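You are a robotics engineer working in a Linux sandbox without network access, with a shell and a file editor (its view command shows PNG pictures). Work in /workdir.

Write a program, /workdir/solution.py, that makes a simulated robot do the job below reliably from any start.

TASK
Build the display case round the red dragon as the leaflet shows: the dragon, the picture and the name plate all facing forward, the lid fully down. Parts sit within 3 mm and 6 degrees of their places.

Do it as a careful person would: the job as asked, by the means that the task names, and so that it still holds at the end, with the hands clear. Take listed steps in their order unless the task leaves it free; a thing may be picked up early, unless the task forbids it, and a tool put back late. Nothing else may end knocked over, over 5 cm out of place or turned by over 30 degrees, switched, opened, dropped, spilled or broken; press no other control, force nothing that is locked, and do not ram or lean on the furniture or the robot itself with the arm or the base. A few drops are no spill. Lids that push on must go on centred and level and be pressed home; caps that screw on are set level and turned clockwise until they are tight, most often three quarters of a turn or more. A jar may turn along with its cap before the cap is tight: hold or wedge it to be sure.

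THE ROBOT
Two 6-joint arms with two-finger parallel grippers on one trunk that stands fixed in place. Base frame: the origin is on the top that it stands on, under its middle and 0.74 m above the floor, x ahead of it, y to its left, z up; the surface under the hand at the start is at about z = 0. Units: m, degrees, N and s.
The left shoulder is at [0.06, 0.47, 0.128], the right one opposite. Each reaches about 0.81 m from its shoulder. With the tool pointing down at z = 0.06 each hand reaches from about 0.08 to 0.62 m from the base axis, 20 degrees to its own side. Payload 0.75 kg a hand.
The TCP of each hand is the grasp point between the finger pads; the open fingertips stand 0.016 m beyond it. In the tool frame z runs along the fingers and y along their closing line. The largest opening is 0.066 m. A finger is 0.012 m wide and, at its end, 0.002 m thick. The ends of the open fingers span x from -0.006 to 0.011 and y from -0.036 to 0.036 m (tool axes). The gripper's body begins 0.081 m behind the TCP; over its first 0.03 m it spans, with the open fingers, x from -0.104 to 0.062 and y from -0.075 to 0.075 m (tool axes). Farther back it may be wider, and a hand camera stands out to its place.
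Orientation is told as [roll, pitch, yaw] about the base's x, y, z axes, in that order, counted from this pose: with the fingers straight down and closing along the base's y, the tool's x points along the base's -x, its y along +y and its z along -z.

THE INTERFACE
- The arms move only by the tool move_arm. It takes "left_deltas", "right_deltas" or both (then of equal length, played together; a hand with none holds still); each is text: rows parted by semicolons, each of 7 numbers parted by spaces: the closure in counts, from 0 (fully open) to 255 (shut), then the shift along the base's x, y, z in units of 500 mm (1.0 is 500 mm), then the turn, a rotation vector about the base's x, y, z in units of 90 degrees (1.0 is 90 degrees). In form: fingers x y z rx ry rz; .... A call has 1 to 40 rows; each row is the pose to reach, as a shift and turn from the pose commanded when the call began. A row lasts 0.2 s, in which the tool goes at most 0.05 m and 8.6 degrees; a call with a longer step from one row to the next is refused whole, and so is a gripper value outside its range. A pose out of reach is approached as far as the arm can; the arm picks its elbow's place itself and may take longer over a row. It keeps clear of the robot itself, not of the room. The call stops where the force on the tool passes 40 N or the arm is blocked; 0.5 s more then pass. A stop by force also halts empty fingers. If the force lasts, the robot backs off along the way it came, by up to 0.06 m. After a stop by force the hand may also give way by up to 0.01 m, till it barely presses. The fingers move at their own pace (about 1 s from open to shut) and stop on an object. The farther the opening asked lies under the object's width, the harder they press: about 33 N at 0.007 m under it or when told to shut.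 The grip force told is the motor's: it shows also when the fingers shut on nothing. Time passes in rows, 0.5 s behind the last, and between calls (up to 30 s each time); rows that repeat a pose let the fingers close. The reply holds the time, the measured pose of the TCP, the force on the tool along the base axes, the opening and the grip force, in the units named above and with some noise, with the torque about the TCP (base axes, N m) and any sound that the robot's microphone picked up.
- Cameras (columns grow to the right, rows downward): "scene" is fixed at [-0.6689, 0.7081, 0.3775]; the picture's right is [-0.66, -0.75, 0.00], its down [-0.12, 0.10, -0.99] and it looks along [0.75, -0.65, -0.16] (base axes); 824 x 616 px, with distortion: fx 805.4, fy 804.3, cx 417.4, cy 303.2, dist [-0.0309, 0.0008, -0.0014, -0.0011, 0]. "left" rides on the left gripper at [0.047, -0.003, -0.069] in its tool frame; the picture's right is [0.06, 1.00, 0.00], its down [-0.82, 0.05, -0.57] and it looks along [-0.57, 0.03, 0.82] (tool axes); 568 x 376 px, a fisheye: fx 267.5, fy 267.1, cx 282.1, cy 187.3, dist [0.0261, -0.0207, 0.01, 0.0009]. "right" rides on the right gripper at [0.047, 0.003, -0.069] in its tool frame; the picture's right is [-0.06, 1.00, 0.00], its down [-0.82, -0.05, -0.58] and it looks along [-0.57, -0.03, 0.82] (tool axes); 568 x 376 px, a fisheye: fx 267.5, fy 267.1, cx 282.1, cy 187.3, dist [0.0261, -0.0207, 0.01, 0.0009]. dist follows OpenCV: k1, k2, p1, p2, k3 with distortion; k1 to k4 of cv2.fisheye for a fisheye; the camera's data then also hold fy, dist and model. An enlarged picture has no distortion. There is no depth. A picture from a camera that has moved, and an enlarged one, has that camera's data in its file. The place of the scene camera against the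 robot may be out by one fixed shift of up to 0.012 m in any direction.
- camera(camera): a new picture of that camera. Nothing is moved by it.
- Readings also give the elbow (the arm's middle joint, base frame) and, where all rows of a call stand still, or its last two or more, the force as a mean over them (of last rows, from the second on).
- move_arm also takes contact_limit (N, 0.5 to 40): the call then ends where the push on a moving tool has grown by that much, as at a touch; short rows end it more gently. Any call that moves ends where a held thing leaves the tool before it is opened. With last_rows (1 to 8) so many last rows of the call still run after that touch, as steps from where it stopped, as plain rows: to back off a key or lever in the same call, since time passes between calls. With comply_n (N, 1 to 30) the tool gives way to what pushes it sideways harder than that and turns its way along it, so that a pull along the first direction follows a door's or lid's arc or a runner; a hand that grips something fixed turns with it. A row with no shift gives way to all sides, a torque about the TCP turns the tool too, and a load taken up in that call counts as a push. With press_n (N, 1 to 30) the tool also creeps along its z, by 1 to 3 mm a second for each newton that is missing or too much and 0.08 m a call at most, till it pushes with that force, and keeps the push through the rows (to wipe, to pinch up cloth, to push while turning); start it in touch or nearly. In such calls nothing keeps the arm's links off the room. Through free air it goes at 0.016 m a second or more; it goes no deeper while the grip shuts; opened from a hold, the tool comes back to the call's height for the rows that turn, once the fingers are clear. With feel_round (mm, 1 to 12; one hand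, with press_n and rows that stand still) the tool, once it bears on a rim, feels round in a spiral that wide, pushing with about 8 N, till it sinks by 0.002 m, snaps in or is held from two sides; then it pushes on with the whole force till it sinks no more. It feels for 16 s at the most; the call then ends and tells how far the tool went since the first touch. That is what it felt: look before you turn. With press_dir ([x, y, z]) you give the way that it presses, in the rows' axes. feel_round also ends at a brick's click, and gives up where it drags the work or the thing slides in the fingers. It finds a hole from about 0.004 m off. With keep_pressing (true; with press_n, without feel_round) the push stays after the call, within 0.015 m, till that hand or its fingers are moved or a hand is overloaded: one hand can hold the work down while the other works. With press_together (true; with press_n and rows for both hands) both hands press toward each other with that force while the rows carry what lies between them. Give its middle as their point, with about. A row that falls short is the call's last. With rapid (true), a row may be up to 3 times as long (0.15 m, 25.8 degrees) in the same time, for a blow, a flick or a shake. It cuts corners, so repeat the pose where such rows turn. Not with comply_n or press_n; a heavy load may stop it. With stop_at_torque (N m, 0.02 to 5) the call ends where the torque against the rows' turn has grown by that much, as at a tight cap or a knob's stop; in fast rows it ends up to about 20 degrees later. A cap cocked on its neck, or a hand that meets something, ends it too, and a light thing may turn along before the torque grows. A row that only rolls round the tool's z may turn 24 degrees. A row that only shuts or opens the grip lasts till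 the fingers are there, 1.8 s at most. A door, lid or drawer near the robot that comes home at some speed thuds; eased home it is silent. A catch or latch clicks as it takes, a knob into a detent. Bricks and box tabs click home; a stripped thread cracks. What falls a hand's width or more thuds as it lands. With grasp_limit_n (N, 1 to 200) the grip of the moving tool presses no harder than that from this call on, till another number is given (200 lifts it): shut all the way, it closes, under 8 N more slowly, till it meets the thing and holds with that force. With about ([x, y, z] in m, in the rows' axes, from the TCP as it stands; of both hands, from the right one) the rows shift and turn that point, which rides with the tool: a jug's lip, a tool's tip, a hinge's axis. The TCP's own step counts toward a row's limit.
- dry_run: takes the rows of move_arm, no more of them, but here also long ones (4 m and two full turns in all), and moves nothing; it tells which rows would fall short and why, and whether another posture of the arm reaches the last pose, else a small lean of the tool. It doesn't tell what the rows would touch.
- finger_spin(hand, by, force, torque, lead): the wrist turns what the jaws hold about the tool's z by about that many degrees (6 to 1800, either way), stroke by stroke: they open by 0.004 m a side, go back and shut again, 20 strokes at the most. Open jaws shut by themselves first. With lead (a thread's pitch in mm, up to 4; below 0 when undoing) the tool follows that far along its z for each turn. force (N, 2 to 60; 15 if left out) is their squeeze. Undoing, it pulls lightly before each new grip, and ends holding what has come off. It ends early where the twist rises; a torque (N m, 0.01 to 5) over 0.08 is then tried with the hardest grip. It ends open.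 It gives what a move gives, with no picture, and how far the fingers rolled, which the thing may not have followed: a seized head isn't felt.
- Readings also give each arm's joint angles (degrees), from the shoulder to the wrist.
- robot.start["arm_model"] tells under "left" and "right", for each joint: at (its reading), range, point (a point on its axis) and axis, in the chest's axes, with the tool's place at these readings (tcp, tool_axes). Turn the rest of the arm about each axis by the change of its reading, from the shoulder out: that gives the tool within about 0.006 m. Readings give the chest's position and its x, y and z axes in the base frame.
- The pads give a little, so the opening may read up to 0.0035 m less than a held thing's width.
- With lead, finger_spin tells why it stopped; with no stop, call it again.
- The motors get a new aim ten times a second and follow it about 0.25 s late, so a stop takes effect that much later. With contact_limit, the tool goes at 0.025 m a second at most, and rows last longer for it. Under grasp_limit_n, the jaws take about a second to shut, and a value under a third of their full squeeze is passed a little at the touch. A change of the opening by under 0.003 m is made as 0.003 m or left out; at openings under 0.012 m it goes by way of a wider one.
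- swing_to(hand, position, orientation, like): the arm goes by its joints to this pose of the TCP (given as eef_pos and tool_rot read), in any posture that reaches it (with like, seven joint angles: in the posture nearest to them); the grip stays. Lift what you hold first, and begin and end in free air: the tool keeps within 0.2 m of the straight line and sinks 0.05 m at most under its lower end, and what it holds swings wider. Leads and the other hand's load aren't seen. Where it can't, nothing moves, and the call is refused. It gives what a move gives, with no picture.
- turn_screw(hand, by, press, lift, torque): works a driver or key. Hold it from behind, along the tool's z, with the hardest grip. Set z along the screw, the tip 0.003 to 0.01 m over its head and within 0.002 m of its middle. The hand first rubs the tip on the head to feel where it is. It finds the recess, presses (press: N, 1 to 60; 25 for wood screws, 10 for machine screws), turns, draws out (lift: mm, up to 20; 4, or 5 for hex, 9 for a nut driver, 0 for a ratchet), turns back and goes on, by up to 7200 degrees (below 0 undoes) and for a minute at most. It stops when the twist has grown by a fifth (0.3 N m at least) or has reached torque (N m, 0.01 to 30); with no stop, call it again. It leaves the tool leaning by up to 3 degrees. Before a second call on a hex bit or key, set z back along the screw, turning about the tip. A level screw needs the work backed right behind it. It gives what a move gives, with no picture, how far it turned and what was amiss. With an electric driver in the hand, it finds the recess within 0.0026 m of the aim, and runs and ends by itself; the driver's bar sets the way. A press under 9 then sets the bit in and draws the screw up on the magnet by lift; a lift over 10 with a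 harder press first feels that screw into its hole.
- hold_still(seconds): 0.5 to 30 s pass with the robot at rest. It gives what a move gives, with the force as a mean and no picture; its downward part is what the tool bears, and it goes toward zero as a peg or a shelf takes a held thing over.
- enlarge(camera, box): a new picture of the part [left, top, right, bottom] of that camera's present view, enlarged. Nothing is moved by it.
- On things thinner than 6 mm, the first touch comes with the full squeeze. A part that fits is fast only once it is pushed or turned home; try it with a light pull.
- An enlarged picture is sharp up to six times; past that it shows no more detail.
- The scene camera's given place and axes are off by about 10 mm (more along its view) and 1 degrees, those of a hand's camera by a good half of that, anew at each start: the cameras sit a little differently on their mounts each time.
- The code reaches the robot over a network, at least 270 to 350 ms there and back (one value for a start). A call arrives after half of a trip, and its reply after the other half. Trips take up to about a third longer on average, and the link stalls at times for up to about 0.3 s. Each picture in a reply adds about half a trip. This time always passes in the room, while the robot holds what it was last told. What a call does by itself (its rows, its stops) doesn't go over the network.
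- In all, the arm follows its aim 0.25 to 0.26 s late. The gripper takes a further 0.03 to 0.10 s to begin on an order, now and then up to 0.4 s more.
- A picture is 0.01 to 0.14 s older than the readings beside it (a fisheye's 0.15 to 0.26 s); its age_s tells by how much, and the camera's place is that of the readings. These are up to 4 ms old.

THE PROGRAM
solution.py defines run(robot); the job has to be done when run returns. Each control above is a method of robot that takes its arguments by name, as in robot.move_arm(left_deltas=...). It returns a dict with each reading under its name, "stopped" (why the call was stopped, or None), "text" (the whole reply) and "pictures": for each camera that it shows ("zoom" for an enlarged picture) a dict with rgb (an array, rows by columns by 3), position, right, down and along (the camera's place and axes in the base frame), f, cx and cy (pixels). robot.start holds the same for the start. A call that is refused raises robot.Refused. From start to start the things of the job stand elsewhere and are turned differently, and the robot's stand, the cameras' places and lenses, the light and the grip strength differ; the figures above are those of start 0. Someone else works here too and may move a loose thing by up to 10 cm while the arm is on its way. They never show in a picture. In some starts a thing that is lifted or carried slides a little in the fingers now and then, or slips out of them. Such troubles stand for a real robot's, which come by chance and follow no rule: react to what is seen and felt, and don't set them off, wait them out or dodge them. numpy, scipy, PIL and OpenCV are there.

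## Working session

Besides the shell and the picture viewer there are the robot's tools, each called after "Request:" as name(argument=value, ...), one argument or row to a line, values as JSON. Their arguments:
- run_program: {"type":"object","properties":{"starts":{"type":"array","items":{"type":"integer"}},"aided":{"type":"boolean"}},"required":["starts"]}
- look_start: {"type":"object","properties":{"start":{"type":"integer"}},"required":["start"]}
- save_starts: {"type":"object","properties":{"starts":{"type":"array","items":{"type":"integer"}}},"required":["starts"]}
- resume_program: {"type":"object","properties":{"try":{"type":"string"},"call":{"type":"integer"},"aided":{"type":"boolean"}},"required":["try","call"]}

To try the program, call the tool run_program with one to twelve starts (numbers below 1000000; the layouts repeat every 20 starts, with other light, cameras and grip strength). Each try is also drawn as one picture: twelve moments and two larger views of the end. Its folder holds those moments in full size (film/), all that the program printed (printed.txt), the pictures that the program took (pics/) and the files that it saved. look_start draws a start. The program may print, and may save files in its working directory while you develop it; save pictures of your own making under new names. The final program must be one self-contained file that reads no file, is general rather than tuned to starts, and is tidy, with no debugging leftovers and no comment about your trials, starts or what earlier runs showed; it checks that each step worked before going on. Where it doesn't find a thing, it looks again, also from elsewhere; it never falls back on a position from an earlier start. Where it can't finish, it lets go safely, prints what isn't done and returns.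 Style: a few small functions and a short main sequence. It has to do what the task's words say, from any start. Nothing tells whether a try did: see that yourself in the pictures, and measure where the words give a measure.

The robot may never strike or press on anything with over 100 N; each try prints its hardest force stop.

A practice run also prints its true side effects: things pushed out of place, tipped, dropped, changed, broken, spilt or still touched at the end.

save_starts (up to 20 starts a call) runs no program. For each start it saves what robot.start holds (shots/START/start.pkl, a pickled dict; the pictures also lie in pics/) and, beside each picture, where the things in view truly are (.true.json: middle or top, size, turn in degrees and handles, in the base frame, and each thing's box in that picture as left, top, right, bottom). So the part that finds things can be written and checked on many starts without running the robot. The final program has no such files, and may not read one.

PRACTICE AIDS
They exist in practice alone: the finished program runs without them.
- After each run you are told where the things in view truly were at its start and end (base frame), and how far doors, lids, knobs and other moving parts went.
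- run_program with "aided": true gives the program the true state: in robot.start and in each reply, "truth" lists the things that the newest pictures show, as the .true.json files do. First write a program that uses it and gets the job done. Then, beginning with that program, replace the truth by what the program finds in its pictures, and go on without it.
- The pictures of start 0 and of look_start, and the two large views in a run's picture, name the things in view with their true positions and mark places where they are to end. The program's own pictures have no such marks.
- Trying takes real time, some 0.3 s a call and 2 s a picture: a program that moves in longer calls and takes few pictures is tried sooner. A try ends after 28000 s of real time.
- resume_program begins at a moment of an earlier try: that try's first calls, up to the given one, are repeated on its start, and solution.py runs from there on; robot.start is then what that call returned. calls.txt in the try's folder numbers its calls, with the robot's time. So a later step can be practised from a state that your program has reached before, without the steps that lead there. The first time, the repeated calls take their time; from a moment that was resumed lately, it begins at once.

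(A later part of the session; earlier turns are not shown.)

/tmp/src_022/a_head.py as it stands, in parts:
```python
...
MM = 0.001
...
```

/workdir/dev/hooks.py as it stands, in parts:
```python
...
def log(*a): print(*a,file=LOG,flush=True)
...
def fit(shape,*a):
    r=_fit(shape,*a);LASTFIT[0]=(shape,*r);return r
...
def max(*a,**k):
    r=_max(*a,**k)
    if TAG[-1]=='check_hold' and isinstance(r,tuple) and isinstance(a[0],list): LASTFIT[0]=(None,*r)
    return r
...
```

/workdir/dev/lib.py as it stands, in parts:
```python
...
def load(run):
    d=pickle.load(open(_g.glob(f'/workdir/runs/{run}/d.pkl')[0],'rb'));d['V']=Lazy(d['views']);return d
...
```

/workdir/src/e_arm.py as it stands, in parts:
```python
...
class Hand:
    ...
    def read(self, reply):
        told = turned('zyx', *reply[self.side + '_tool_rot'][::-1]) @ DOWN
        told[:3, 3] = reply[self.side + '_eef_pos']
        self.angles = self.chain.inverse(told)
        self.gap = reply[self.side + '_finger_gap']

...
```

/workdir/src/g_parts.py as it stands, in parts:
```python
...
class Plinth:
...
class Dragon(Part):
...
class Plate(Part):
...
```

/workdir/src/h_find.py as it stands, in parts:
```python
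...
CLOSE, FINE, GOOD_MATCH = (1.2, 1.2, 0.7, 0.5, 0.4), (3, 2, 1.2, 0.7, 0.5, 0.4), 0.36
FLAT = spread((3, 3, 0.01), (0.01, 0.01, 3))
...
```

```bash
cd /workdir && cat dev/watch.py dev/hooks.py dev/wrap.py; ls runs | tail -15; sh dev/lg 024_start4 | grep -n -i -A45 "backdrop" | head -120
```

```text
import pickle
class Watch:
    """dev wrapper: keeps truth, logs odd replies, scene close-ups"""
    def __init__(s,robot):
        s.robot=robot;s.start=robot.start;s.Refused=robot.Refused;s.truth=robot.start.get('truth',[]);s.rec=[];s.last=None;s.n=0
        b=[t for t in s.truth if t['name']=='work board'];s.B=np.array(b[0]['centre'])*[1,1,0] if b else None
    def __getattr__(s,n):
        def f(**k):
            r=getattr(s.robot,n)(**k);s.last=r;s.n+=1
            if r.get('truth'): s.truth=r['truth']
            for key in r:
                if 'reach' in key or 'sound' in key or 'heard' in key: log('REPLY',s.n,key,r[key])
            return r
        return f
    def scene(s,point,radius,tag=''):
        p=s.start['pictures']['scene'];l=carry(inv(camera_pose(p)),(np.array(point)+s.B)[None])[0]
        c=np.array([p['cx'],p['cy']])+p['f']*l[:2]/l[2];h=max(p['f']*radius/l[2],52)*np.array([1.33,1])
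        c=np.clip(c,h,np.array([824,616])-h)
        z=s.enlarge(camera='scene',box=[int(x) for x in (*(c-h),*(c+h))])['pictures']['zoom']
        s.keep(View(z,rigid(-s.B)@camera_pose(z)),tag=tag,side='scene')
    def keep(s,v,**i):
        s.rec.append(dict(i,rgb=v.rgb.astype(np.uint8),f=v.focal,cx=v.centre[0],cy=v.centre[1],pose=v.pose,located=getattr(v,'located',None),truth=s.truth))

    def own(s,h,v,tag): s.keep(v,tag=tag,side=h.side,tool=h.pose,gap=h.gap,hold=h.hold)
    def dump(s): pickle.dump(dict(B=s.B,views=s.rec),open('d.pkl','wb'))
U6=np.repeat([MM,DEG],3);np.set_printoptions(precision=2,suppress=True,linewidth=200)
import warnings;warnings.simplefilter('ignore',UserWarning)
import time,traceback
LOG=open('log.txt','w')
def log(*a): print(*a,file=LOG,flush=True)
WW=[None];LASTFIT=[None]
_fit,_best=fit,best_fit
def fit(shape,*a):
    r=_fit(shape,*a);LASTFIT[0]=(shape,*r);return r
def best_fit(shape,*a):
    r=_best(shape,*a);LASTFIT[0]=(shape,*r);return r
_look=Hand.look
LOOKS=[]
def look(h,box=NEAR_VIEW):
    v=_look(h,box);WW[0].own(h,v,TAG[-1]);WW[0].rec[-1]['rgb']=cv2.imencode('.jpg',WW[0].rec[-1]['rgb'],[1,97])[1];LOOKS[:]=[v];return v
Hand.look=look
_fix=Hand.fix
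def fix(h,*a):
    p=h.pose;v=_fix(h,*a);WW[0].rec[-1].update(pose=v.pose,located=v.located,tool=h.pose);v.jump=offset(h.pose,p)/U6;LOOKS[:]=[v];return v
Hand.fix=fix
TAG=['']
def P6(p): return np.r_[p[:3,3]/MM,Rotation.from_matrix(p[:3,:3]).as_euler('xyz',degrees=True)].round(1)
def hook(name,after=None):
    f=globals()[name]
    def g(*a,**k):
        TAG.append(name)
        try: r=f(*a,**k)
        except Exception as e: log(' '*len(TAG),name,'RAISED',repr(e)[:200],'call',WW[0].n,'v',len(WW[0].rec)-1);raise
        finally: TAG.pop()
        log(' '*len(TAG),name,f'c{WW[0].n} v{len(WW[0].rec)-1}',*(after(r,*a) if after else ()));return r
    globals()[name]=g
def note(part,pose): WW[0].rec[-1].update(part=part.name,ppose=pose)
_max=max
def max(*a,**k):
    r=_max(*a,**k)
    if TAG[-1]=='check_hold' and isinstance(r,tuple) and isinstance(a[0],list): LASTFIT[0]=(None,*r)
    return r
def m(): return f'm{LASTFIT[0][2]:.2f}' if LASTFIT[0] else ''
def lv(): return f"loc{int(LOOKS[0].located)} j{norm(LOOKS[0].jump[:3]):.1f}" if hasattr(LOOKS[0],'jump') else ''
hook('inspect',lambda r,b,p,s:(p.name,r,(s/MM).round(),m(),P6(LASTFIT[0][1]),note(p,LASTFIT[0][1]) or ''))
hook('locate',lambda r,b,p:(p.name,P6(p.pose)))
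hook('look_again',lambda r,b,h,p:(lv(),m(),P6(p.pose),note(p,p.pose) or ''))
hook('check_hold',lambda r,b,h:(lv(),m(),'at',P6(h.pose@h.hold),'tip',(carry(inv(h.hold),TIP[None])[0]/MM).round(1),'gap',round(h.gap/MM,1),note(h.load,h.pose@h.hold) or ''))
hook('choose_move',lambda r,b,p:(p.name,r[0].side,P6(r[1]@rigid(TIP)@DOWN),r[2],P6(r[3]),r[4]))
STEPS=[];_creep=Hand.slide
def creep(h,a):
    r=_creep(h,a)
    if h.load: STEPS.append(h.pose@h.hold)
    return r
Hand.slide=creep
APP=[];_app=Hand.approach;_set=Hand.settle
def app(h,*a): r=_app(h,*a);APP.append(r);return r
def sett(h,*a): APP.clear();_set(h,*a);log(' '*len(TAG),' settle',*['%.1f,%.1f,%.1f'%tuple(r[:3]/MM) for r in APP])
Hand.approach=app;Hand.settle=sett
def steps(aim):
    o=' '.join('%.1f,%.1f,%.1f@%.1f'%tuple((offset(p,aim)/U6)[[0,1,5,2]]) for p in STEPS[-4:]);STEPS.clear();return o
hook('lower',lambda r,h,aim,*a:(steps(aim),))
hook('track_plinth',lambda r,b,*a:(m(),P6(b.plinth.pose)[[0,1,5]]))
hook('travel',lambda r,b,h,g:((offset(h.pose,g)[:3]/MM).round(),))
for _n in ('pick','put','enter','calibrate','find_panes'): hook(_n)
_run=run
def run(robot):
    W=WW[0]=Watch(robot)
    try: _run(W)
    except Exception as e: print(traceback.format_exc()[-700:])
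    finally: W.dump()
022_start7
022_start8
023_start10
023_start15
023_start17
023_start18
023_start19
023_start6
023_start8
024_start10
024_start11
024_start17
024_start18
024_start19
024_start4
73: choose_move c152 v53 backdrop left [0 0 77 0 -40 -90] 0.003 [59.8 0.1 38 -0 0 0.1] 0.1
74- travel c153 v53 [-1 -0 -1]
75- travel c154 v53 [0 0 -0]
76- L c155 v54 loc1 j0.8 m0.57 [90 185 8 0 -1 0] 
77- settle 0.6,-0.5,-0.5 0.4,0.1,0.6
78- L c160 v55 loc1 j0.5 m0.57 [90 185 8 0 -1 0] 
79- settle 0.7,0.8,0.4
80- L c163 v56 loc1 j0.8 m0.57 [90 185 8 0 -1 0] 
81- H c166 v57 loc1 j1.4 m0.57 at [88.5 187.5 53.4 0.3 -1.1 0 ] tip [-0 -1.5 77.3] gap 2.0 
82- pick c166 v57
83- travel c167 v57 [-2 1 2]
84- H c168 v58 loc1 j2.6 m0.57 at [59.6 -0 166.2 -0.7 -0.3 0 ] tip [-0 -1.5 77.3] gap 2.0 
85- settle -0.6,-0.4,-4.6 -0.3,0.7,-0.9
86- H c174 v59 loc1 j0.2 m0.57 at [61.2 0.5 159 0 -0.2 0.5] tip [-0 -1.5 77.3] gap 2.0 
87- settle 0.4,0.3,1.0
88- lower c189 v59 -0.4,-0.3,0.0@93.3 -0.5,-0.1,0.1@91.3 -0.4,-0.2,0.1@88.3 -0.6,-0.2,0.0@84.6
89- enter c189 v59
90- lower RAISED Failed('the left arm fell short') call 207 v 59
91- put RAISED Failed('the left arm fell short') call 207 v 59
92- H c208 v60 loc1 j0.6 m0.57 at [61.2 -3.9 39.2 -2 -0.6 0.3] tip [-0 -1.5 77.3] gap 2.0 
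93- travel c209 v60 [-2 -11 -2]
94- H c210 v61 loc1 j0.3 m0.57 at [88.1 173.1 54.1 -0.3 -1.2 -0.5] tip [-0 -1.5 77.3] gap 2.0 
95- settle -2.4,-10.2,-2.8 -2.1,-1.7,-3.5 -1.7,2.7,-6.9 -1.4,2.3,-7.4 -1.2,1.2,-3.4
96- H c222 v62 loc1 j0.3 m0.57 at [89.3 183.7 52.5 0.2 -1.1 -0.4] tip [-0 -1.5 77.3] gap 2.0 
97- settle -0.5,-1.4,-1.1 -0.3,-0.5,-0.4 -0.1,-0.1,-1.1
98- lower c234 v62 -0.0,-1.9,-0.0@33.8 0.1,-2.0,0.2@31.7 0.3,-1.9,0.2@31.4 0.4,-2.2,0.1@30.9
99- H c236 v63 loc1 j0.1 m0.57 at [90.1 188 47.6 0.8 -0.8 0.2] tip [-0 -1.5 77.3] gap 2.0 
100- settle 0.2,2.2,-4.0 0.6,1.7,-3.7 0.9,1.4,-3.1 1.3,1.9,-2.5 1.1,1.2,-2.7 1.5,1.9,-1.1
101- lower c254 v63 1.7,0.9,0.5@34.6 1.6,0.8,0.5@31.2 1.5,0.7,0.3@30.1 1.7,0.7,0.4@29.8
102- H c256 v64 loc1 j0.4 m0.57 at [92 185 50.1 -0.5 -1.3 0.2] tip [-0 -1.5 77.3] gap 2.0 
103- settle 1.1,1.0,-1.0 1.0,1.1,-1.1 1.0,1.4,-1.9 1.2,2.1,-2.1 1.1,2.0,-3.0 0.7,2.1,-1.8
104- lower c273 v64 1.6,-0.7,0.2@35.2 1.2,-0.3,0.1@32.2 1.4,-0.7,0.0@30.7 1.8,-1.5,0.2@30.0
105- H c275 v65 loc1 j0.4 m0.57 at [91.5 188.5 51.1 1.2 -1.3 0.3] tip [-0 -1.5 77.3] gap 2.0 
106- settle 0.9,1.0,-0.7 0.5,1.5,-1.7 0.7,1.7,-1.9
107- lower c286 v65 1.0,0.8,-0.2@36.0 1.3,-0.4,-0.3@35.0 1.4,-1.1,-0.1@32.9 1.7,-1.7,-0.1@31.7
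108- H c288 v66 loc1 j0.3 m0.57 at [90.9 187.1 49.7 -0.4 -1 0.1] tip [-0 -1.5 77.3] gap 2.0 
109- settle 0.8,2.0,-2.5 0.7,1.6,-2.4 0.6,1.3,-2.5 0.3,0.7,-2.0
110- lower c298 v66 0.1,-0.6,-0.1@40.8 0.3,-1.9,0.1@40.2 0.5,-2.8,0.2@39.3 0.9,-3.2,0.2@38.9
111- H c300 v67 loc1 j0.3 m0.57 at [90.8 185.7 59.2 0.1 -1.3 0.1] tip [-0 -1.5 77.3] gap 2.0 
112- settle 0.3,0.1,-0.2 0.0,0.5,-0.6 0.0,0.9,-1.2
113- lower c309 v67 0.0,-0.4,-0.3@48.5 0.4,-1.8,-0.0@46.7 0.4,-2.5,0.1@46.1 0.7,-3.0,0.1@44.9
114- H c311 v68 loc1 j0.3 m0.57 at [90.4 186.4 58 0 -1.2 0.2] tip [-0 -1.5 77.3] gap 2.0 
115- settle -0.1,1.5,-1.5 -0.2,0.8,-2.4
116- lower c320 v68 0.2,-2.9,-0.1@45.1 0.3,-3.8,-0.2@43.9 0.5,-5.3,-0.1@41.2 0.7,-5.8,-0.2@39.9
117- H c322 v69 loc1 j0.1 m0.57 at [89.9 189.2 57.6 1.8 -0.9 0.2] tip [-0 -1.5 77.3] gap 2.0 
118- settle -0.2,0.8,-2.0
--
177: enter RAISED Failed('the backdrop does not go in') call 559 v 88
178: put RAISED Failed('the backdrop does not go in') call 559 v 88
179- travel c562 v88 [4 7 -10]
180- inspect c566 v90 plinth True [10 -0 36] m0.56 [29.1 64.3 -0.7 0.1 -0.2 0.3] 
181- locate c566 v90 plinth [28.7 64.1 -0 -0 -0 0.3]
182: choose_move c566 v90 backdrop left [0 0 77 -0 -35 -90] 0.003 [88.2 64.4 38 -0 -0 0.3] 0.1
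183- travel c567 v90 [-2 -0 -1]
184- travel c568 v90 [6 9 -8]
185- L c569 v91 loc1 j0.9 m0.56 [90 185 8 0 -1 0] 
186- settle 5.2,8.1,-7.7 1.2,1.8,-0.6 0.8,0.7,-0.1
187- L c576 v92 loc1 j0.8 m0.56 [90 185 8 0 -1 0] 
188- settle 1.6,-0.7,1.0 -0.2,1.1,-0.6
189- L c581 v93 loc1 j1.0 m0.56 [90 185 8 0 -1 0] 
190: H RAISED Failed('the backdrop is not in the fingers') call 583 v 93
191: pick RAISED Failed('the backdrop is not in the fingers') call 583 v 93
192- inspect c589 v95 plinth True [39 64 36] m0.59 [28.8 63.6 -0.5 -0.4 -0.4 0.6] 
193- locate c589 v95 plinth [28.7 64 0 -0 0 0.8]
194: choose_move c589 v95 backdrop left [0 0 69 0 -30 -90] 0.003 [88.2 64.8 38 -0 0 0.8] 0.1
195- travel c590 v95 [0 1 -1]
196- L c591 v96 loc1 j0.8 m0.59 [90 185 8 0 -1 0] 
197- settle -0.2,0.6,-1.5 -0.1,0.0,0.3
198- L c596 v97 loc1 j0.7 m0.59 [90 185 8 0 -1 0] 
199- settle 0.0,-0.4,0.4
200- L c599 v98 loc1 j0.6 m0.59 [90 185 8 0 -1 0] 
201: H RAISED Failed('the backdrop is not in the fingers') call 601 v 98
202: pick RAISED Failed('the backdrop is not in the fingers') call 601 v 98
203- inspect c607 v100 plinth True [39 64 36] m0.58 [28.8 63.6 -0.4 -0.4 -0.3 0.6] 
204- locate c607 v100 plinth [28.8 64 -0 0 -0 0.8]
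205: choose_move c607 v100 backdrop left [0 0 69 0 -30 -90] 0.003 [88.3 64.8 38 0 -0 0.8] 0.1
206- travel c608 v100 [-0 2 -0]
207- L c609 v101 loc1 j1.1 m0.58 [90 185 8 0 -1 0] 
208- settle 0.2,-0.1,-0.5
209- L c612 v102 loc1 j0.2 m0.58 [90 185 8 0 -1 0] 
210- settle 0.5,-0.1,0.4
211- L c615 v103 loc1 j0.5 m0.58 [90 185 8 0 -1 0] 
212: H RAISED Failed('the backdrop is not in the fingers') call 617 v 103
213: pick RAISED Failed('the backdrop is not in the fingers') call 617 v 103
214- inspect c623 v105 plinth True [39 64 36] m0.59 [28.9 63.5 -0.8 -0.5 -0.4 0.5] 
215- locate c623 v105 plinth [28.6 64.1 -0 0 -0 0.7]
216- travel c624 v105 [-1 -0 -2]
```

```bash
cd /workdir && sed -n 186,210p runs/024_start4/calls.txt | cut -c1-330; ls runs/024_start4
```

```text
186 303.9 s move_arm
187 304.9 s move_arm
188 306.1 s move_arm
189 307.2 s move_arm
190 308.3 s move_arm
191 309.5 s move_arm
192 310.6 s move_arm
193 311.7 s move_arm
194 312.8 s move_arm
195 313.9 s move_arm
196 315.0 s move_arm
197 316.1 s move_arm
198 317.2 s move_arm
199 318.3 s move_arm
200 319.3 s move_arm
201 320.4 s move_arm
202 321.6 s move_arm
203 322.7 s move_arm
204 323.8 s move_arm
205 324.8 s move_arm
206 325.8 s move_arm
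207 327.1 s move_arm
208 327.5 s enlarge
209 331.3 s move_arm
210 331.7 s enlarge
calls.txt
d.pkl
film
film.png
log.txt
pics
printed.txt
solution.py
```

```bash
cd /workdir && sh dev/lg 024_start11 | grep -n -E "plinth|lid" | head -40; cat dev/lib.py dev/show.py dev/tr.py
```

```text
5: inspect c19 v12 plinth True [10 0 36] m0.67 [0 0 -0.3 -0.4 0.2 -0.1] 
6: locate c19 v12 plinth [0 0.3 0 -0 -0 -0 ]
13: inspect c48 v28 lid True [46 -185 39] m0.83 [55.1 -185 8 -0 -0.2 90 ] 
14: locate c48 v28 lid [55.1 -185 8 -0 -0 90 ]
28: track_plinth c72 v34 m0.78 [0.4 -0.1 -0 ]
32: track_plinth c88 v35 m0.79 [0.6 0.1 0 ]
36: track_plinth c100 v36 m0.80 [0.7 0.1 -0 ]
40: track_plinth c112 v37 m0.84 [0.3 0.1 -0.1]
44: track_plinth c120 v38 m0.82 [0.4 0.1 -0.1]
52: inspect c137 v42 plinth True [10 0 36] m0.63 [-0.1 0.3 -0.4 0.2 0.2 -0.1] 
53: locate c137 v42 plinth [0.1 0.1 -0 0 -0 -0.1]
71: inspect c182 v54 plinth True [10 0 36] m0.63 [-0 0.4 -0.3 0.3 0.1 -0 ] 
72: locate c182 v54 plinth [0.1 0.1 -0 -0 0 -0 ]
90: inspect c228 v66 plinth True [10 0 36] m0.68 [-0.1 0.4 -0.5 0.3 0.3 0.1] 
91: locate c228 v66 plinth [0.1 0.2 -0 -0 0 0 ]
105: track_plinth c249 v72 m0.79 [0 -0 -0]
113: inspect c279 v78 plinth True [10 -0 36] m0.56 [-0.1 0.2 -0.2 0 -0.3 -0.1] 
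114: locate c279 v78 plinth [-0.3 0.2 0 -0 -0 -0.1]
134: inspect c337 v86 plinth True [10 0 36] m0.57 [-0.1 0.2 -0.3 0.1 -0.3 -0.1] 
135: locate c337 v86 plinth [-0.2 0.3 -0 -0 -0 -0.1]
157: inspect c401 v95 plinth True [10 0 36] m0.59 [0.4 0 -0.2 -0.3 -0.7 0.1] 
158: locate c401 v95 plinth [0.4 0 -0.2 -0.3 -0.7 0.1]
177: inspect c462 v103 plinth True [10 0 36] m0.59 [-0.2 0.3 -0.3 0.2 -0.2 -0.1] 
178: locate c462 v103 plinth [-0.2 0.3 -0 -0 -0 -0.1]
198: inspect c525 v111 plinth True [10 0 36] m0.51 [-0.1 1.3 -2.1 1 0.3 0.1] 
199: locate c525 v111 plinth [-0.1 1.3 -2.1 1 0.3 0.2]
200: choose_move c525 v111 lid right [-0 -0 19 0 0 -165] 0.022 [10.5 -0.9 127.8 -0.3 1 -89.9] 0.008
218: inspect c560 v119 lid True [11 -1 159] m0.70 [9.9 -0.5 129.9 -0.2 -0.2 -90 ] 
219: locate c560 v119 lid [9.9 -0.5 129.9 -0.2 -0.2 -90 ]
220: choose_move c560 v119 lid right [-0 0 19 0 -0 180] 0.022 [10.5 -0.9 127.8 0.3 -1 90.1] 0.008
241: inspect c607 v128 lid True [11 -1 159] m0.74 [10.1 -0.4 129.8 0.1 -0.1 90.3] 
242: locate c607 v128 lid [10.1 -0.4 129.8 0.1 -0.1 90.3]
243: choose_move c607 v128 lid right [-0 0 19 0 -0 120] 0.022 [10.5 -0.9 127.8 -0.3 1 -89.9] 0.008
261: inspect c653 v136 lid True [11 -1 159] m0.69 [10.1 -0.4 130 -0.2 -0.2 -89.7] 
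262: locate c653 v136 lid [10.1 -0.4 130 -0.2 -0.2 -89.7]
263: choose_move c653 v136 lid right [0 -0 19 -0 -0 -75] 0.022 [10.5 -0.9 127.8 -0.3 1 -89.9] 0.008
293: inspect c727 v148 lid True [11 -1 159] m0.69 [10.3 -0.1 129.7 -0 -0.1 -89.8] 
294: locate c727 v148 lid [10.3 -0.1 129.7 -0 -0.1 -89.8]
295: choose_move c727 v148 lid right [-0 0 19 -0 -0 105] 0.022 [10.5 -0.9 127.8 -0.3 1 -89.9] 0.008
313: inspect c769 v156 lid True [11 -1 159] m0.67 [10.4 -0.3 130.5 0.1 0.1 -89.9] 
import glob as _g, pickle, sys, time
for _f in sorted(_g.glob('/workdir/src/*.py')): exec(compile(open(_f).read(),_f,'exec'))
from PIL import Image
np.set_printoptions(precision=2,suppress=True,linewidth=200)
def save(ims,cols=3,name='/tmp/a.png',scale=1):
    ims=[cv2.resize(np.clip(i,0,255).astype(np.uint8),None,fx=scale,fy=scale,interpolation=cv2.INTER_AREA) for i in ims]
    h=max(i.shape[0] for i in ims);w=max(i.shape[1] for i in ims);o=np.zeros((h*((len(ims)+cols-1)//cols),w*cols,3),np.uint8)
    for k,i in enumerate(ims): o[k//cols*h:k//cols*h+i.shape[0],k%cols*w:k%cols*w+i.shape[1]]=i if i.ndim==3 else i[...,None]
    Image.fromarray(o).save(name)
class Lazy:
    def __init__(s,l): s.l=l
    def __len__(s): return len(s.l)
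    def __getitem__(s,k):
        i=dict(s.l[k])
        if i['rgb'].ndim<3: i['rgb']=cv2.imdecode(i['rgb'],1)
        v=View(i,i['pose'],[(finger_pair(FINGER_BULK,i['gap']),i['tool'])] if 'tool' in i else []);v.i=i;v.located=i['located'];return v
def load(run):
    d=pickle.load(open(_g.glob(f'/workdir/runs/{run}/d.pkl')[0],'rb'));d['V']=Lazy(d['views']);return d
U6=np.repeat([MM,DEG],3)
def draw(v,shape,pose,im=None,col=(0,255,0),hiders=(),creases=True,gamma=.7):
    im=(255*(v.rgb/255.)**gamma).astype(np.uint8) if im is None else im
    p,_,_=shape.edges(v,pose,creases,list(hiders)+v.hiders)
    for x,y in v.project(p).round().astype(int): im[y,x]=col
    return im
RUNS=sorted((f.split('/')[-2] for f in _g.glob('/workdir/runs/0[01][019]_start*/d.pkl') if not f.split('/')[-2].startswith('019')),key=lambda r:int(r.split('start')[1]))
def cases(n):
    C=pickle.load(open(f'/tmp/{n}.pkl','rb'))
    for c in C:
        c['V']=[View(i,i['pose']) for i in c['views']];t=c['t']=c['views'][-1]['truth']
        c['moved']=any(i['truth']['centre']!=t['centre'] for i in c['views'])
        c['P']=rigid(t['centre']-c['B'])@turned('z',t['yaw']+90);c['s']=int(c['run'].split('start')[1])
    return C
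exec(open('/workdir/dev/lib.py').read())
# show.py run cols scale idx...
V=load(sys.argv[1])['V'];ims=[];K={p.name:p for p in kit()+[Plinth()]};Pane.shape=Shape([("dark",cuboid(*np.transpose(Pane.box)))],1)
for k in sys.argv[4:]:
    if 'start' in k: V=load(k)['V'];continue
    v=V[int(k)];im=(255*(v.rgb/255.)**.75).astype(np.uint8)
    if 'ppose' in v.i:
        for x,y in v.project(K[v.i['part']].shape.edges(v,v.i['ppose'],True,v.hiders+([] if v.i["part"]=="plinth" else [(Plinth.shape,np.eye(4))]))[0]).round().astype(int): im[y:y+2,x:x+2]=(0,255,0)
    if v.i['side']=='scene': im=np.ascontiguousarray(im[24:592,128:696])
    cv2.putText(im,f"{k} {v.i.get('tag')}",(5,20),0,.7,(255,0,255),2);ims.append(im)
save(ims,int(sys.argv[2]),scale=float(sys.argv[3]))
exec(open('/workdir/dev/lib.py').read())
# tr.py run name idx.. : truth minus estimate
d=load(sys.argv[1]);cen={'drag':(.72,-.9,40.5),'name':(0,0,12),'lid':(0,0,16.5)}
for k in map(int,sys.argv[3:]):
    i=d['views'][k];c=carry(i['ppose'],np.array([cen.get(i['part'][:4],(0,0,49.5))])*MM)[0]
    T=[t for t in i['truth'] if sys.argv[2] in t['name']]
    if not T: continue
    t=min(T,key=lambda t:norm(t['centre']-d['B']-c))
    print(k,((t['centre']-d['B']-c)/MM).round(1),'tilt',t['tilt'],round(tilt(i['ppose'])/DEG,1),t['foot_top_z'],end=' | ')
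print()
```

```bash
cd /workdir && cat > /tmp/t1.py <<'E'
exec(open('/workdir/dev/lib.py').read())
import re
for run in sorted(_g.glob('/workdir/runs/02[34]_*')):
    run=run.split('/')[-1]
    if run in('024_start4',): continue
    V=load(run)['V'];o=[]
    for l in open(f'/workdir/runs/{run}/log.txt'):
        m=re.search(r'inspect c\d+ v(\d+) plinth',l)
        if m:
            k=int(m[1]);vs=[V[k-1],V[k]]
            hid=[(Dragon.shape,Dragon.places[0]),(Plate.shape,Plate.places[0])] if len(o)>1 else []
            f=[fit(Plinth.shape,np.eye(4),vs,r,FLAT,hid) for r in (CLOSE,FINE)]
            p,mm=max(f,key=lambda x:x[1])
            o.append('%.1f,%.1f m%.2f%s'%(p[0,3]/MM,p[1,3]/MM,mm,''.join('' if v.located else '!' for v in vs)))
    print(run,' | '.join(o))
E
python3 /tmp/t1.py
```

```text
023_start10 0.0,0.2 m0.54 | 0.1,0.3 m0.54 | -0.1,0.2 m0.56 | 0.1,0.2 m0.55 | 0.1,0.1 m0.52 | 0.4,0.4 m0.51 | 0.3,0.1 m0.22 | -3.0,0.3 m0.18
023_start15 0.0,0.2 m0.57 | 0.1,0.1 m0.61 | -0.0,0.1 m0.56 | 0.1,0.2 m0.56 | 0.1,0.3 m0.50 | 0.2,-0.1 m0.53 | 0.1,0.3 m0.51
023_start17 -0.1,0.2 m0.56 | 0.1,0.1 m0.54 | -0.1,0.0 m0.61 | 0.6,0.1 m0.59 | 0.5,0.1 m0.51 | 0.3,0.1 m0.54 | 0.2,0.0 m0.56
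023_start18 0.1,0.4 m0.61 | 0.1,0.0 m0.62 | 0.4,0.0 m0.53 | 0.0,0.4 m0.60 | 0.3,0.7 m0.53 | 0.1,0.5 m0.60 | 0.4,-0.5 m0.47
023_start19 0.2,0.2 m0.53 | 0.1,0.3 m0.57 | 0.0,0.2 m0.55 | 0.3,0.1 m0.56 | 0.1,0.1 m0.55 | 0.6,0.1 m0.53 | 0.1,0.2 m0.48
023_start6 -0.0,0.1 m0.57 | 0.1,0.2 m0.58 | -0.0,0.3 m0.55 | 0.1,-0.0 m0.55 | 0.4,0.4 m0.51 | 0.1,0.2 m0.51 | 0.3,0.6 m0.45
023_start8 -0.1,0.1 m0.55 | 0.0,0.0 m0.62 | 0.3,0.1 m0.52 | 0.0,0.1 m0.51 | 0.2,0.1 m0.53 | -0.1,-0.3 m0.53 | -0.9,0.0 m0.47
024_start10 0.0,0.2 m0.55 | 0.1,0.2 m0.56 | -0.1,0.2 m0.55 | 0.3,0.2 m0.55 | 0.4,0.3 m0.50 | 0.1,0.2 m0.52 | 0.6,0.4 m0.43
024_start11 0.0,0.3 m0.62 | 0.1,0.1 m0.60 | 0.0,0.1 m0.57 | 0.2,-0.0 m0.62 | -0.3,0.2 m0.53 | -0.2,0.3 m0.53 | 0.3,0.9 m0.50 | -0.2,0.3 m0.54 | 0.5,-0.3 m0.44
024_start17 -0.1,0.2 m0.56 | 0.3,0.3 m0.54 | -0.1,0.2 m0.60 | 0.3,0.3 m0.54 | 0.3,0.2 m0.52 | -0.0,-0.1 m0.56 | 0.2,0.1 m0.54
024_start18 0.2,0.3 m0.61 | 0.1,-0.2 m0.67 | -0.0,0.0 m0.58 | 0.0,-0.0 m0.61 | 0.4,0.0 m0.52 | 0.2,0.7 m0.59 | 0.4,0.7 m0.54 | -0.0,0.5 m0.59 | 0.4,-0.4 m0.48
024_start19 0.2,0.2 m0.53 | 0.0,0.2 m0.58 | -0.1,0.2 m0.56 | 0.3,0.1 m0.55 | 0.1,0.1 m0.54 | 0.5,0.2 m0.55 | -0.1,0.0 m0.48
```

```bash
cd /workdir && cat > /tmp/t2.py <<'E'
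exec(open('/workdir/dev/lib.py').read())
import re
for run in sorted(_g.glob('/workdir/runs/02[234]_*')):
    run=run.split('/')[-1]
    if run in('024_start4',): continue
    d=load(run);o=[]
    for l in open(f'/workdir/runs/{run}/log.txt'):
        m=re.search(r'locate c\d+ v(\d+) plinth \[(.*)\]',l)
        if m:
            k=int(m[1]);e=np.array(m[2].split(),float)
            T=[t for t in d['views'][k]['truth'] if 'plinth' in t['name'] or 'base' in t['name']]
            if T: 
                t=(T[0]['centre']-d['B'])/MM
                o.append('%.1f,%.1f,%.1f/%.1f,%.1f,%.1f'%(e[0],e[1],e[5],t[0]+4,t[1],T[0]['yaw']+90))
    print(run,' | '.join(o))
E
python3 /tmp/t2.py
```

```text
022_start10 0.1,0.2,0.1/-0.0,0.0,0.0 | 0.0,-0.1,0.1/-0.0,0.0,0.0 | -0.0,0.2,0.1/-0.0,0.0,0.0 | -0.0,0.2,0.0/-0.0,0.0,0.0 | 0.1,0.2,-0.1/-0.0,0.0,0.0 | 0.1,-0.2,0.0/-0.0,0.0,0.0 | 0.2,0.2,-0.0/-0.0,0.0,0.0
022_start14 0.1,-0.4,0.1/-0.0,0.0,0.0 | 0.0,0.0,-0.0/-0.0,0.0,0.0 | 0.3,0.0,-0.2/-0.0,0.0,0.0 | 0.0,0.5,0.0/-0.0,0.0,0.0 | -0.0,-0.4,-0.1/-0.0,0.0,0.0 | -0.5,0.1,-0.0/-0.0,0.0,0.0 | 0.4,-0.1,-0.3/-0.0,0.0,0.0
022_start16 0.1,0.2,0.0/-0.0,0.0,0.0 | 0.1,0.2,0.1/-0.0,0.0,0.0 | 0.1,0.3,0.0/-0.0,0.0,0.0 | 0.1,-0.0,-0.1/-0.0,0.0,0.0 | 0.0,0.1,-0.2/-0.0,0.0,0.0 | 0.1,0.5,-0.5/-0.0,0.0,0.0 | -0.0,-0.2,-0.2/-0.0,0.0,0.0
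022_start3 0.1,-0.1,-0.1/-0.0,0.0,0.0 | 0.1,0.0,-0.0/-0.0,0.0,0.0 | -0.1,0.1,-0.0/-0.0,0.0,0.0 | 0.1,0.1,-0.1/-0.0,0.0,0.0 | -0.2,-0.0,-0.0/-0.0,0.0,0.0 | 0.1,0.0,-0.0/-0.0,0.0,0.0 | 0.0,-0.5,0.4/-0.0,0.0,0.0
022_start5 0.2,0.0,0.2/-0.0,0.0,0.0 | 0.0,0.2,-0.0/-0.0,0.0,0.0 | 0.1,-0.3,-0.1/-0.0,0.0,0.0 | 0.1,0.1,-0.1/-0.0,0.0,0.0 | 0.2,0.1,-0.1/-0.0,0.0,0.0 | 0.1,0.4,-0.3/-0.0,0.0,0.0 | 0.2,0.0,0.1/-0.0,0.0,0.0
022_start6 0.0,0.1,0.0/-0.0,0.0,0.0 | 0.1,0.2,0.0/-0.0,0.0,0.0 | 0.1,-0.0,0.2/-0.0,0.0,0.0 | 0.2,0.0,-0.2/-0.0,0.0,0.0 | -1.0,0.2,-0.1/-0.0,0.0,0.0 | 0.1,0.3,-0.1/-0.0,0.0,0.0
022_start7 0.0,0.2,-0.0/-0.0,0.0,0.0 | 0.2,-0.2,-0.1/-0.0,0.0,0.0 | -0.1,0.1,0.0/-0.0,0.0,0.0 | 0.2,0.1,0.1/-0.0,0.0,0.0 | 0.1,0.1,0.1/-0.0,0.0,0.0 | 0.3,-0.4,0.2/-0.0,0.0,0.0 | 0.5,-0.4,0.1/-0.0,0.0,0.0
022_start8 0.0,0.1,-0.0/-0.0,0.0,0.0 | -0.0,0.0,-0.0/-0.0,0.0,0.0 | 0.1,0.1,0.1/-0.0,0.0,0.0 | 0.2,0.1,-0.2/-0.0,0.0,0.0 | -0.8,0.2,-0.0/-0.0,0.0,0.0 | -0.3,-0.2,-0.2/-0.0,0.0,0.0 | -0.3,-0.3,-0.2/-0.0,0.0,0.0 | -13.1,-24.7,-11.3/-13.0,-24.0,-11.0 | -13.3,-24.7,-11.5/-13.0,-24.0,-11.0 | -13.3,-24.6,-11.5/-13.0,-24.0,-11.0 | -13.3,-24.6,-11.5/-13.0,-24.0,-11.0 | -13.3,-24.8,-11.6/-13.0,-24.0,-11.0 | -13.3,-24.6,-11.5/-13.0,-24.0,-11.0 | -13.2,-24.5,-11.5/-13.0,-24.0,-11.0 | -13.4,-24.4,-11.5/-13.0,-24.0,-11.0
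023_start10 0.0,0.1,0.0/-0.0,0.0,0.0 | 0.1,0.2,0.0/-0.0,0.0,0.0 | -0.0,0.2,-0.0/-0.0,0.0,0.0 | 0.1,0.2,-0.1/-0.0,0.0,0.0 | 0.1,0.1,-0.1/-0.0,0.0,0.0 | 0.1,0.2,-0.0/-0.0,0.0,0.0 | -14.5,11.1,-22.9/-14.0,13.0,-23.0 | -14.7,11.5,-23.2/-14.0,13.0,-23.0
023_start15 0.0,0.2,0.0/-0.0,0.0,0.0 | 0.1,0.1,-0.0/-0.0,0.0,0.0 | -0.1,0.1,0.0/-0.0,0.0,0.0 | 0.0,0.1,-0.0/-0.0,0.0,0.0 | -0.2,0.4,-0.3/-0.0,0.0,0.0 | 0.1,-0.1,-0.1/-0.0,0.0,0.0 | 0.1,0.3,-0.1/-0.0,0.0,0.0
023_start17 -0.1,0.2,0.1/-0.0,0.0,0.0 | 0.1,0.1,0.0/-0.0,0.0,0.0 | -0.1,0.0,0.1/-0.0,0.0,0.0 | 0.6,0.1,0.1/-0.0,0.0,0.0 | 0.5,0.0,-0.1/-0.0,0.0,0.0 | 0.3,0.1,-0.2/-0.0,0.0,0.0 | 0.2,0.0,-0.1/-0.0,-1.0,0.0
023_start18 0.1,0.4,0.0/-0.0,0.0,0.0 | 0.1,0.0,0.0/-0.0,0.0,0.0 | 0.4,0.0,-0.2/-0.0,0.0,0.0 | -0.0,0.4,-0.0/-0.0,0.0,0.0 | 0.3,0.7,-0.0/-0.0,0.0,0.0 | 0.0,0.5,-0.1/-0.0,0.0,0.0 | 0.4,-0.5,0.0/-0.0,0.0,0.0
023_start19 0.2,0.2,0.1/-0.0,0.0,0.0 | 0.1,0.2,0.1/-0.0,0.0,0.0 | -0.1,0.1,0.1/-0.0,0.0,0.0 | 0.3,0.1,-0.0/-0.0,0.0,0.0 | 0.1,0.1,-0.1/-0.0,0.0,0.0 | 0.6,0.1,-0.0/-0.0,0.0,0.0 | -0.2,-0.2,0.0/-0.0,0.0,0.0
023_start6 0.0,0.1,0.0/-0.0,0.0,0.0 | 0.1,0.2,0.0/-0.0,0.0,0.0 | -0.1,0.3,-0.0/-0.0,0.0,0.0 | -0.0,-0.1,-0.1/-0.0,0.0,0.0 | -0.1,0.2,-0.1/-0.0,0.0,0.0 | 0.1,0.2,-0.1/-0.0,0.0,0.0 | 0.3,0.6,-0.1/-0.0,0.0,0.0
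023_start8 -0.1,0.1,0.1/-0.0,0.0,0.0 | 0.0,0.0,0.1/-0.0,0.0,0.0 | -0.1,0.0,-0.0/-0.0,0.0,0.0 | -0.8,0.1,0.0/-0.0,0.0,0.0 | 0.2,0.1,-0.1/-0.0,0.0,0.0 | -0.1,-0.3,-0.1/-0.0,0.0,0.0 | -0.9,0.0,-0.1/-0.0,0.0,0.0
024_start10 0.0,0.2,0.0/-0.0,0.0,0.0 | 0.1,0.2,0.0/-0.0,0.0,0.0 | -0.1,0.2,0.1/-0.0,0.0,0.0 | 0.2,0.2,-0.1/-0.0,0.0,0.0 | -0.1,0.2,-0.0/-0.0,0.0,0.0 | 0.1,0.2,-0.0/-0.0,0.0,0.0 | 0.6,0.4,0.2/-0.0,0.0,0.0
024_start11 0.0,0.3,-0.0/-0.0,0.0,0.0 | 0.1,0.1,-0.1/-0.0,0.0,0.0 | 0.1,0.1,-0.0/-0.0,0.0,0.0 | 0.1,0.2,0.0/-0.0,0.0,0.0 | -0.3,0.2,-0.1/-0.0,0.0,0.0 | -0.2,0.3,-0.1/-0.0,0.0,0.0 | 0.4,0.0,0.1/-0.0,0.0,0.0 | -0.2,0.3,-0.1/-0.0,0.0,0.0 | -0.1,1.3,0.2/-0.0,0.0,0.0
024_start17 -0.1,0.2,0.1/-0.0,0.0,0.0 | 0.3,0.3,0.1/-0.0,0.0,0.0 | -0.2,0.2,0.1/-0.0,0.0,0.0 | 0.1,0.2,-0.1/-0.0,0.0,0.0 | 0.1,0.2,0.0/-0.0,0.0,0.0 | -0.1,-0.2,-0.0/-0.0,0.0,0.0 | 0.2,0.1,-0.1/-0.0,0.0,0.0
024_start18 0.1,0.3,0.0/-0.0,0.0,0.0 | 0.1,-0.2,0.0/-0.0,0.0,0.0 | 0.0,0.0,-0.0/-0.0,0.0,0.0 | 0.0,-0.0,0.0/-0.0,0.0,0.0 | 0.3,0.0,-0.2/-0.0,0.0,0.0 | 0.3,0.7,-0.1/-0.0,0.0,0.0 | 0.4,0.7,-0.1/-0.0,0.0,0.0 | -0.0,0.5,-0.0/-0.0,0.0,0.0 | 0.4,-0.4,0.1/-0.0,0.0,0.0
024_start19 0.2,0.2,0.1/-0.0,0.0,0.0 | 0.0,0.2,0.1/-0.0,0.0,0.0 | -0.1,0.2,0.1/-0.0,0.0,0.0 | 0.2,0.2,-0.0/-0.0,0.0,0.0 | 0.1,0.1,-0.1/-0.0,0.0,0.0 | 0.5,0.2,-0.1/-0.0,0.0,0.0 | -0.1,0.0,0.1/-0.0,0.0,0.0
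```

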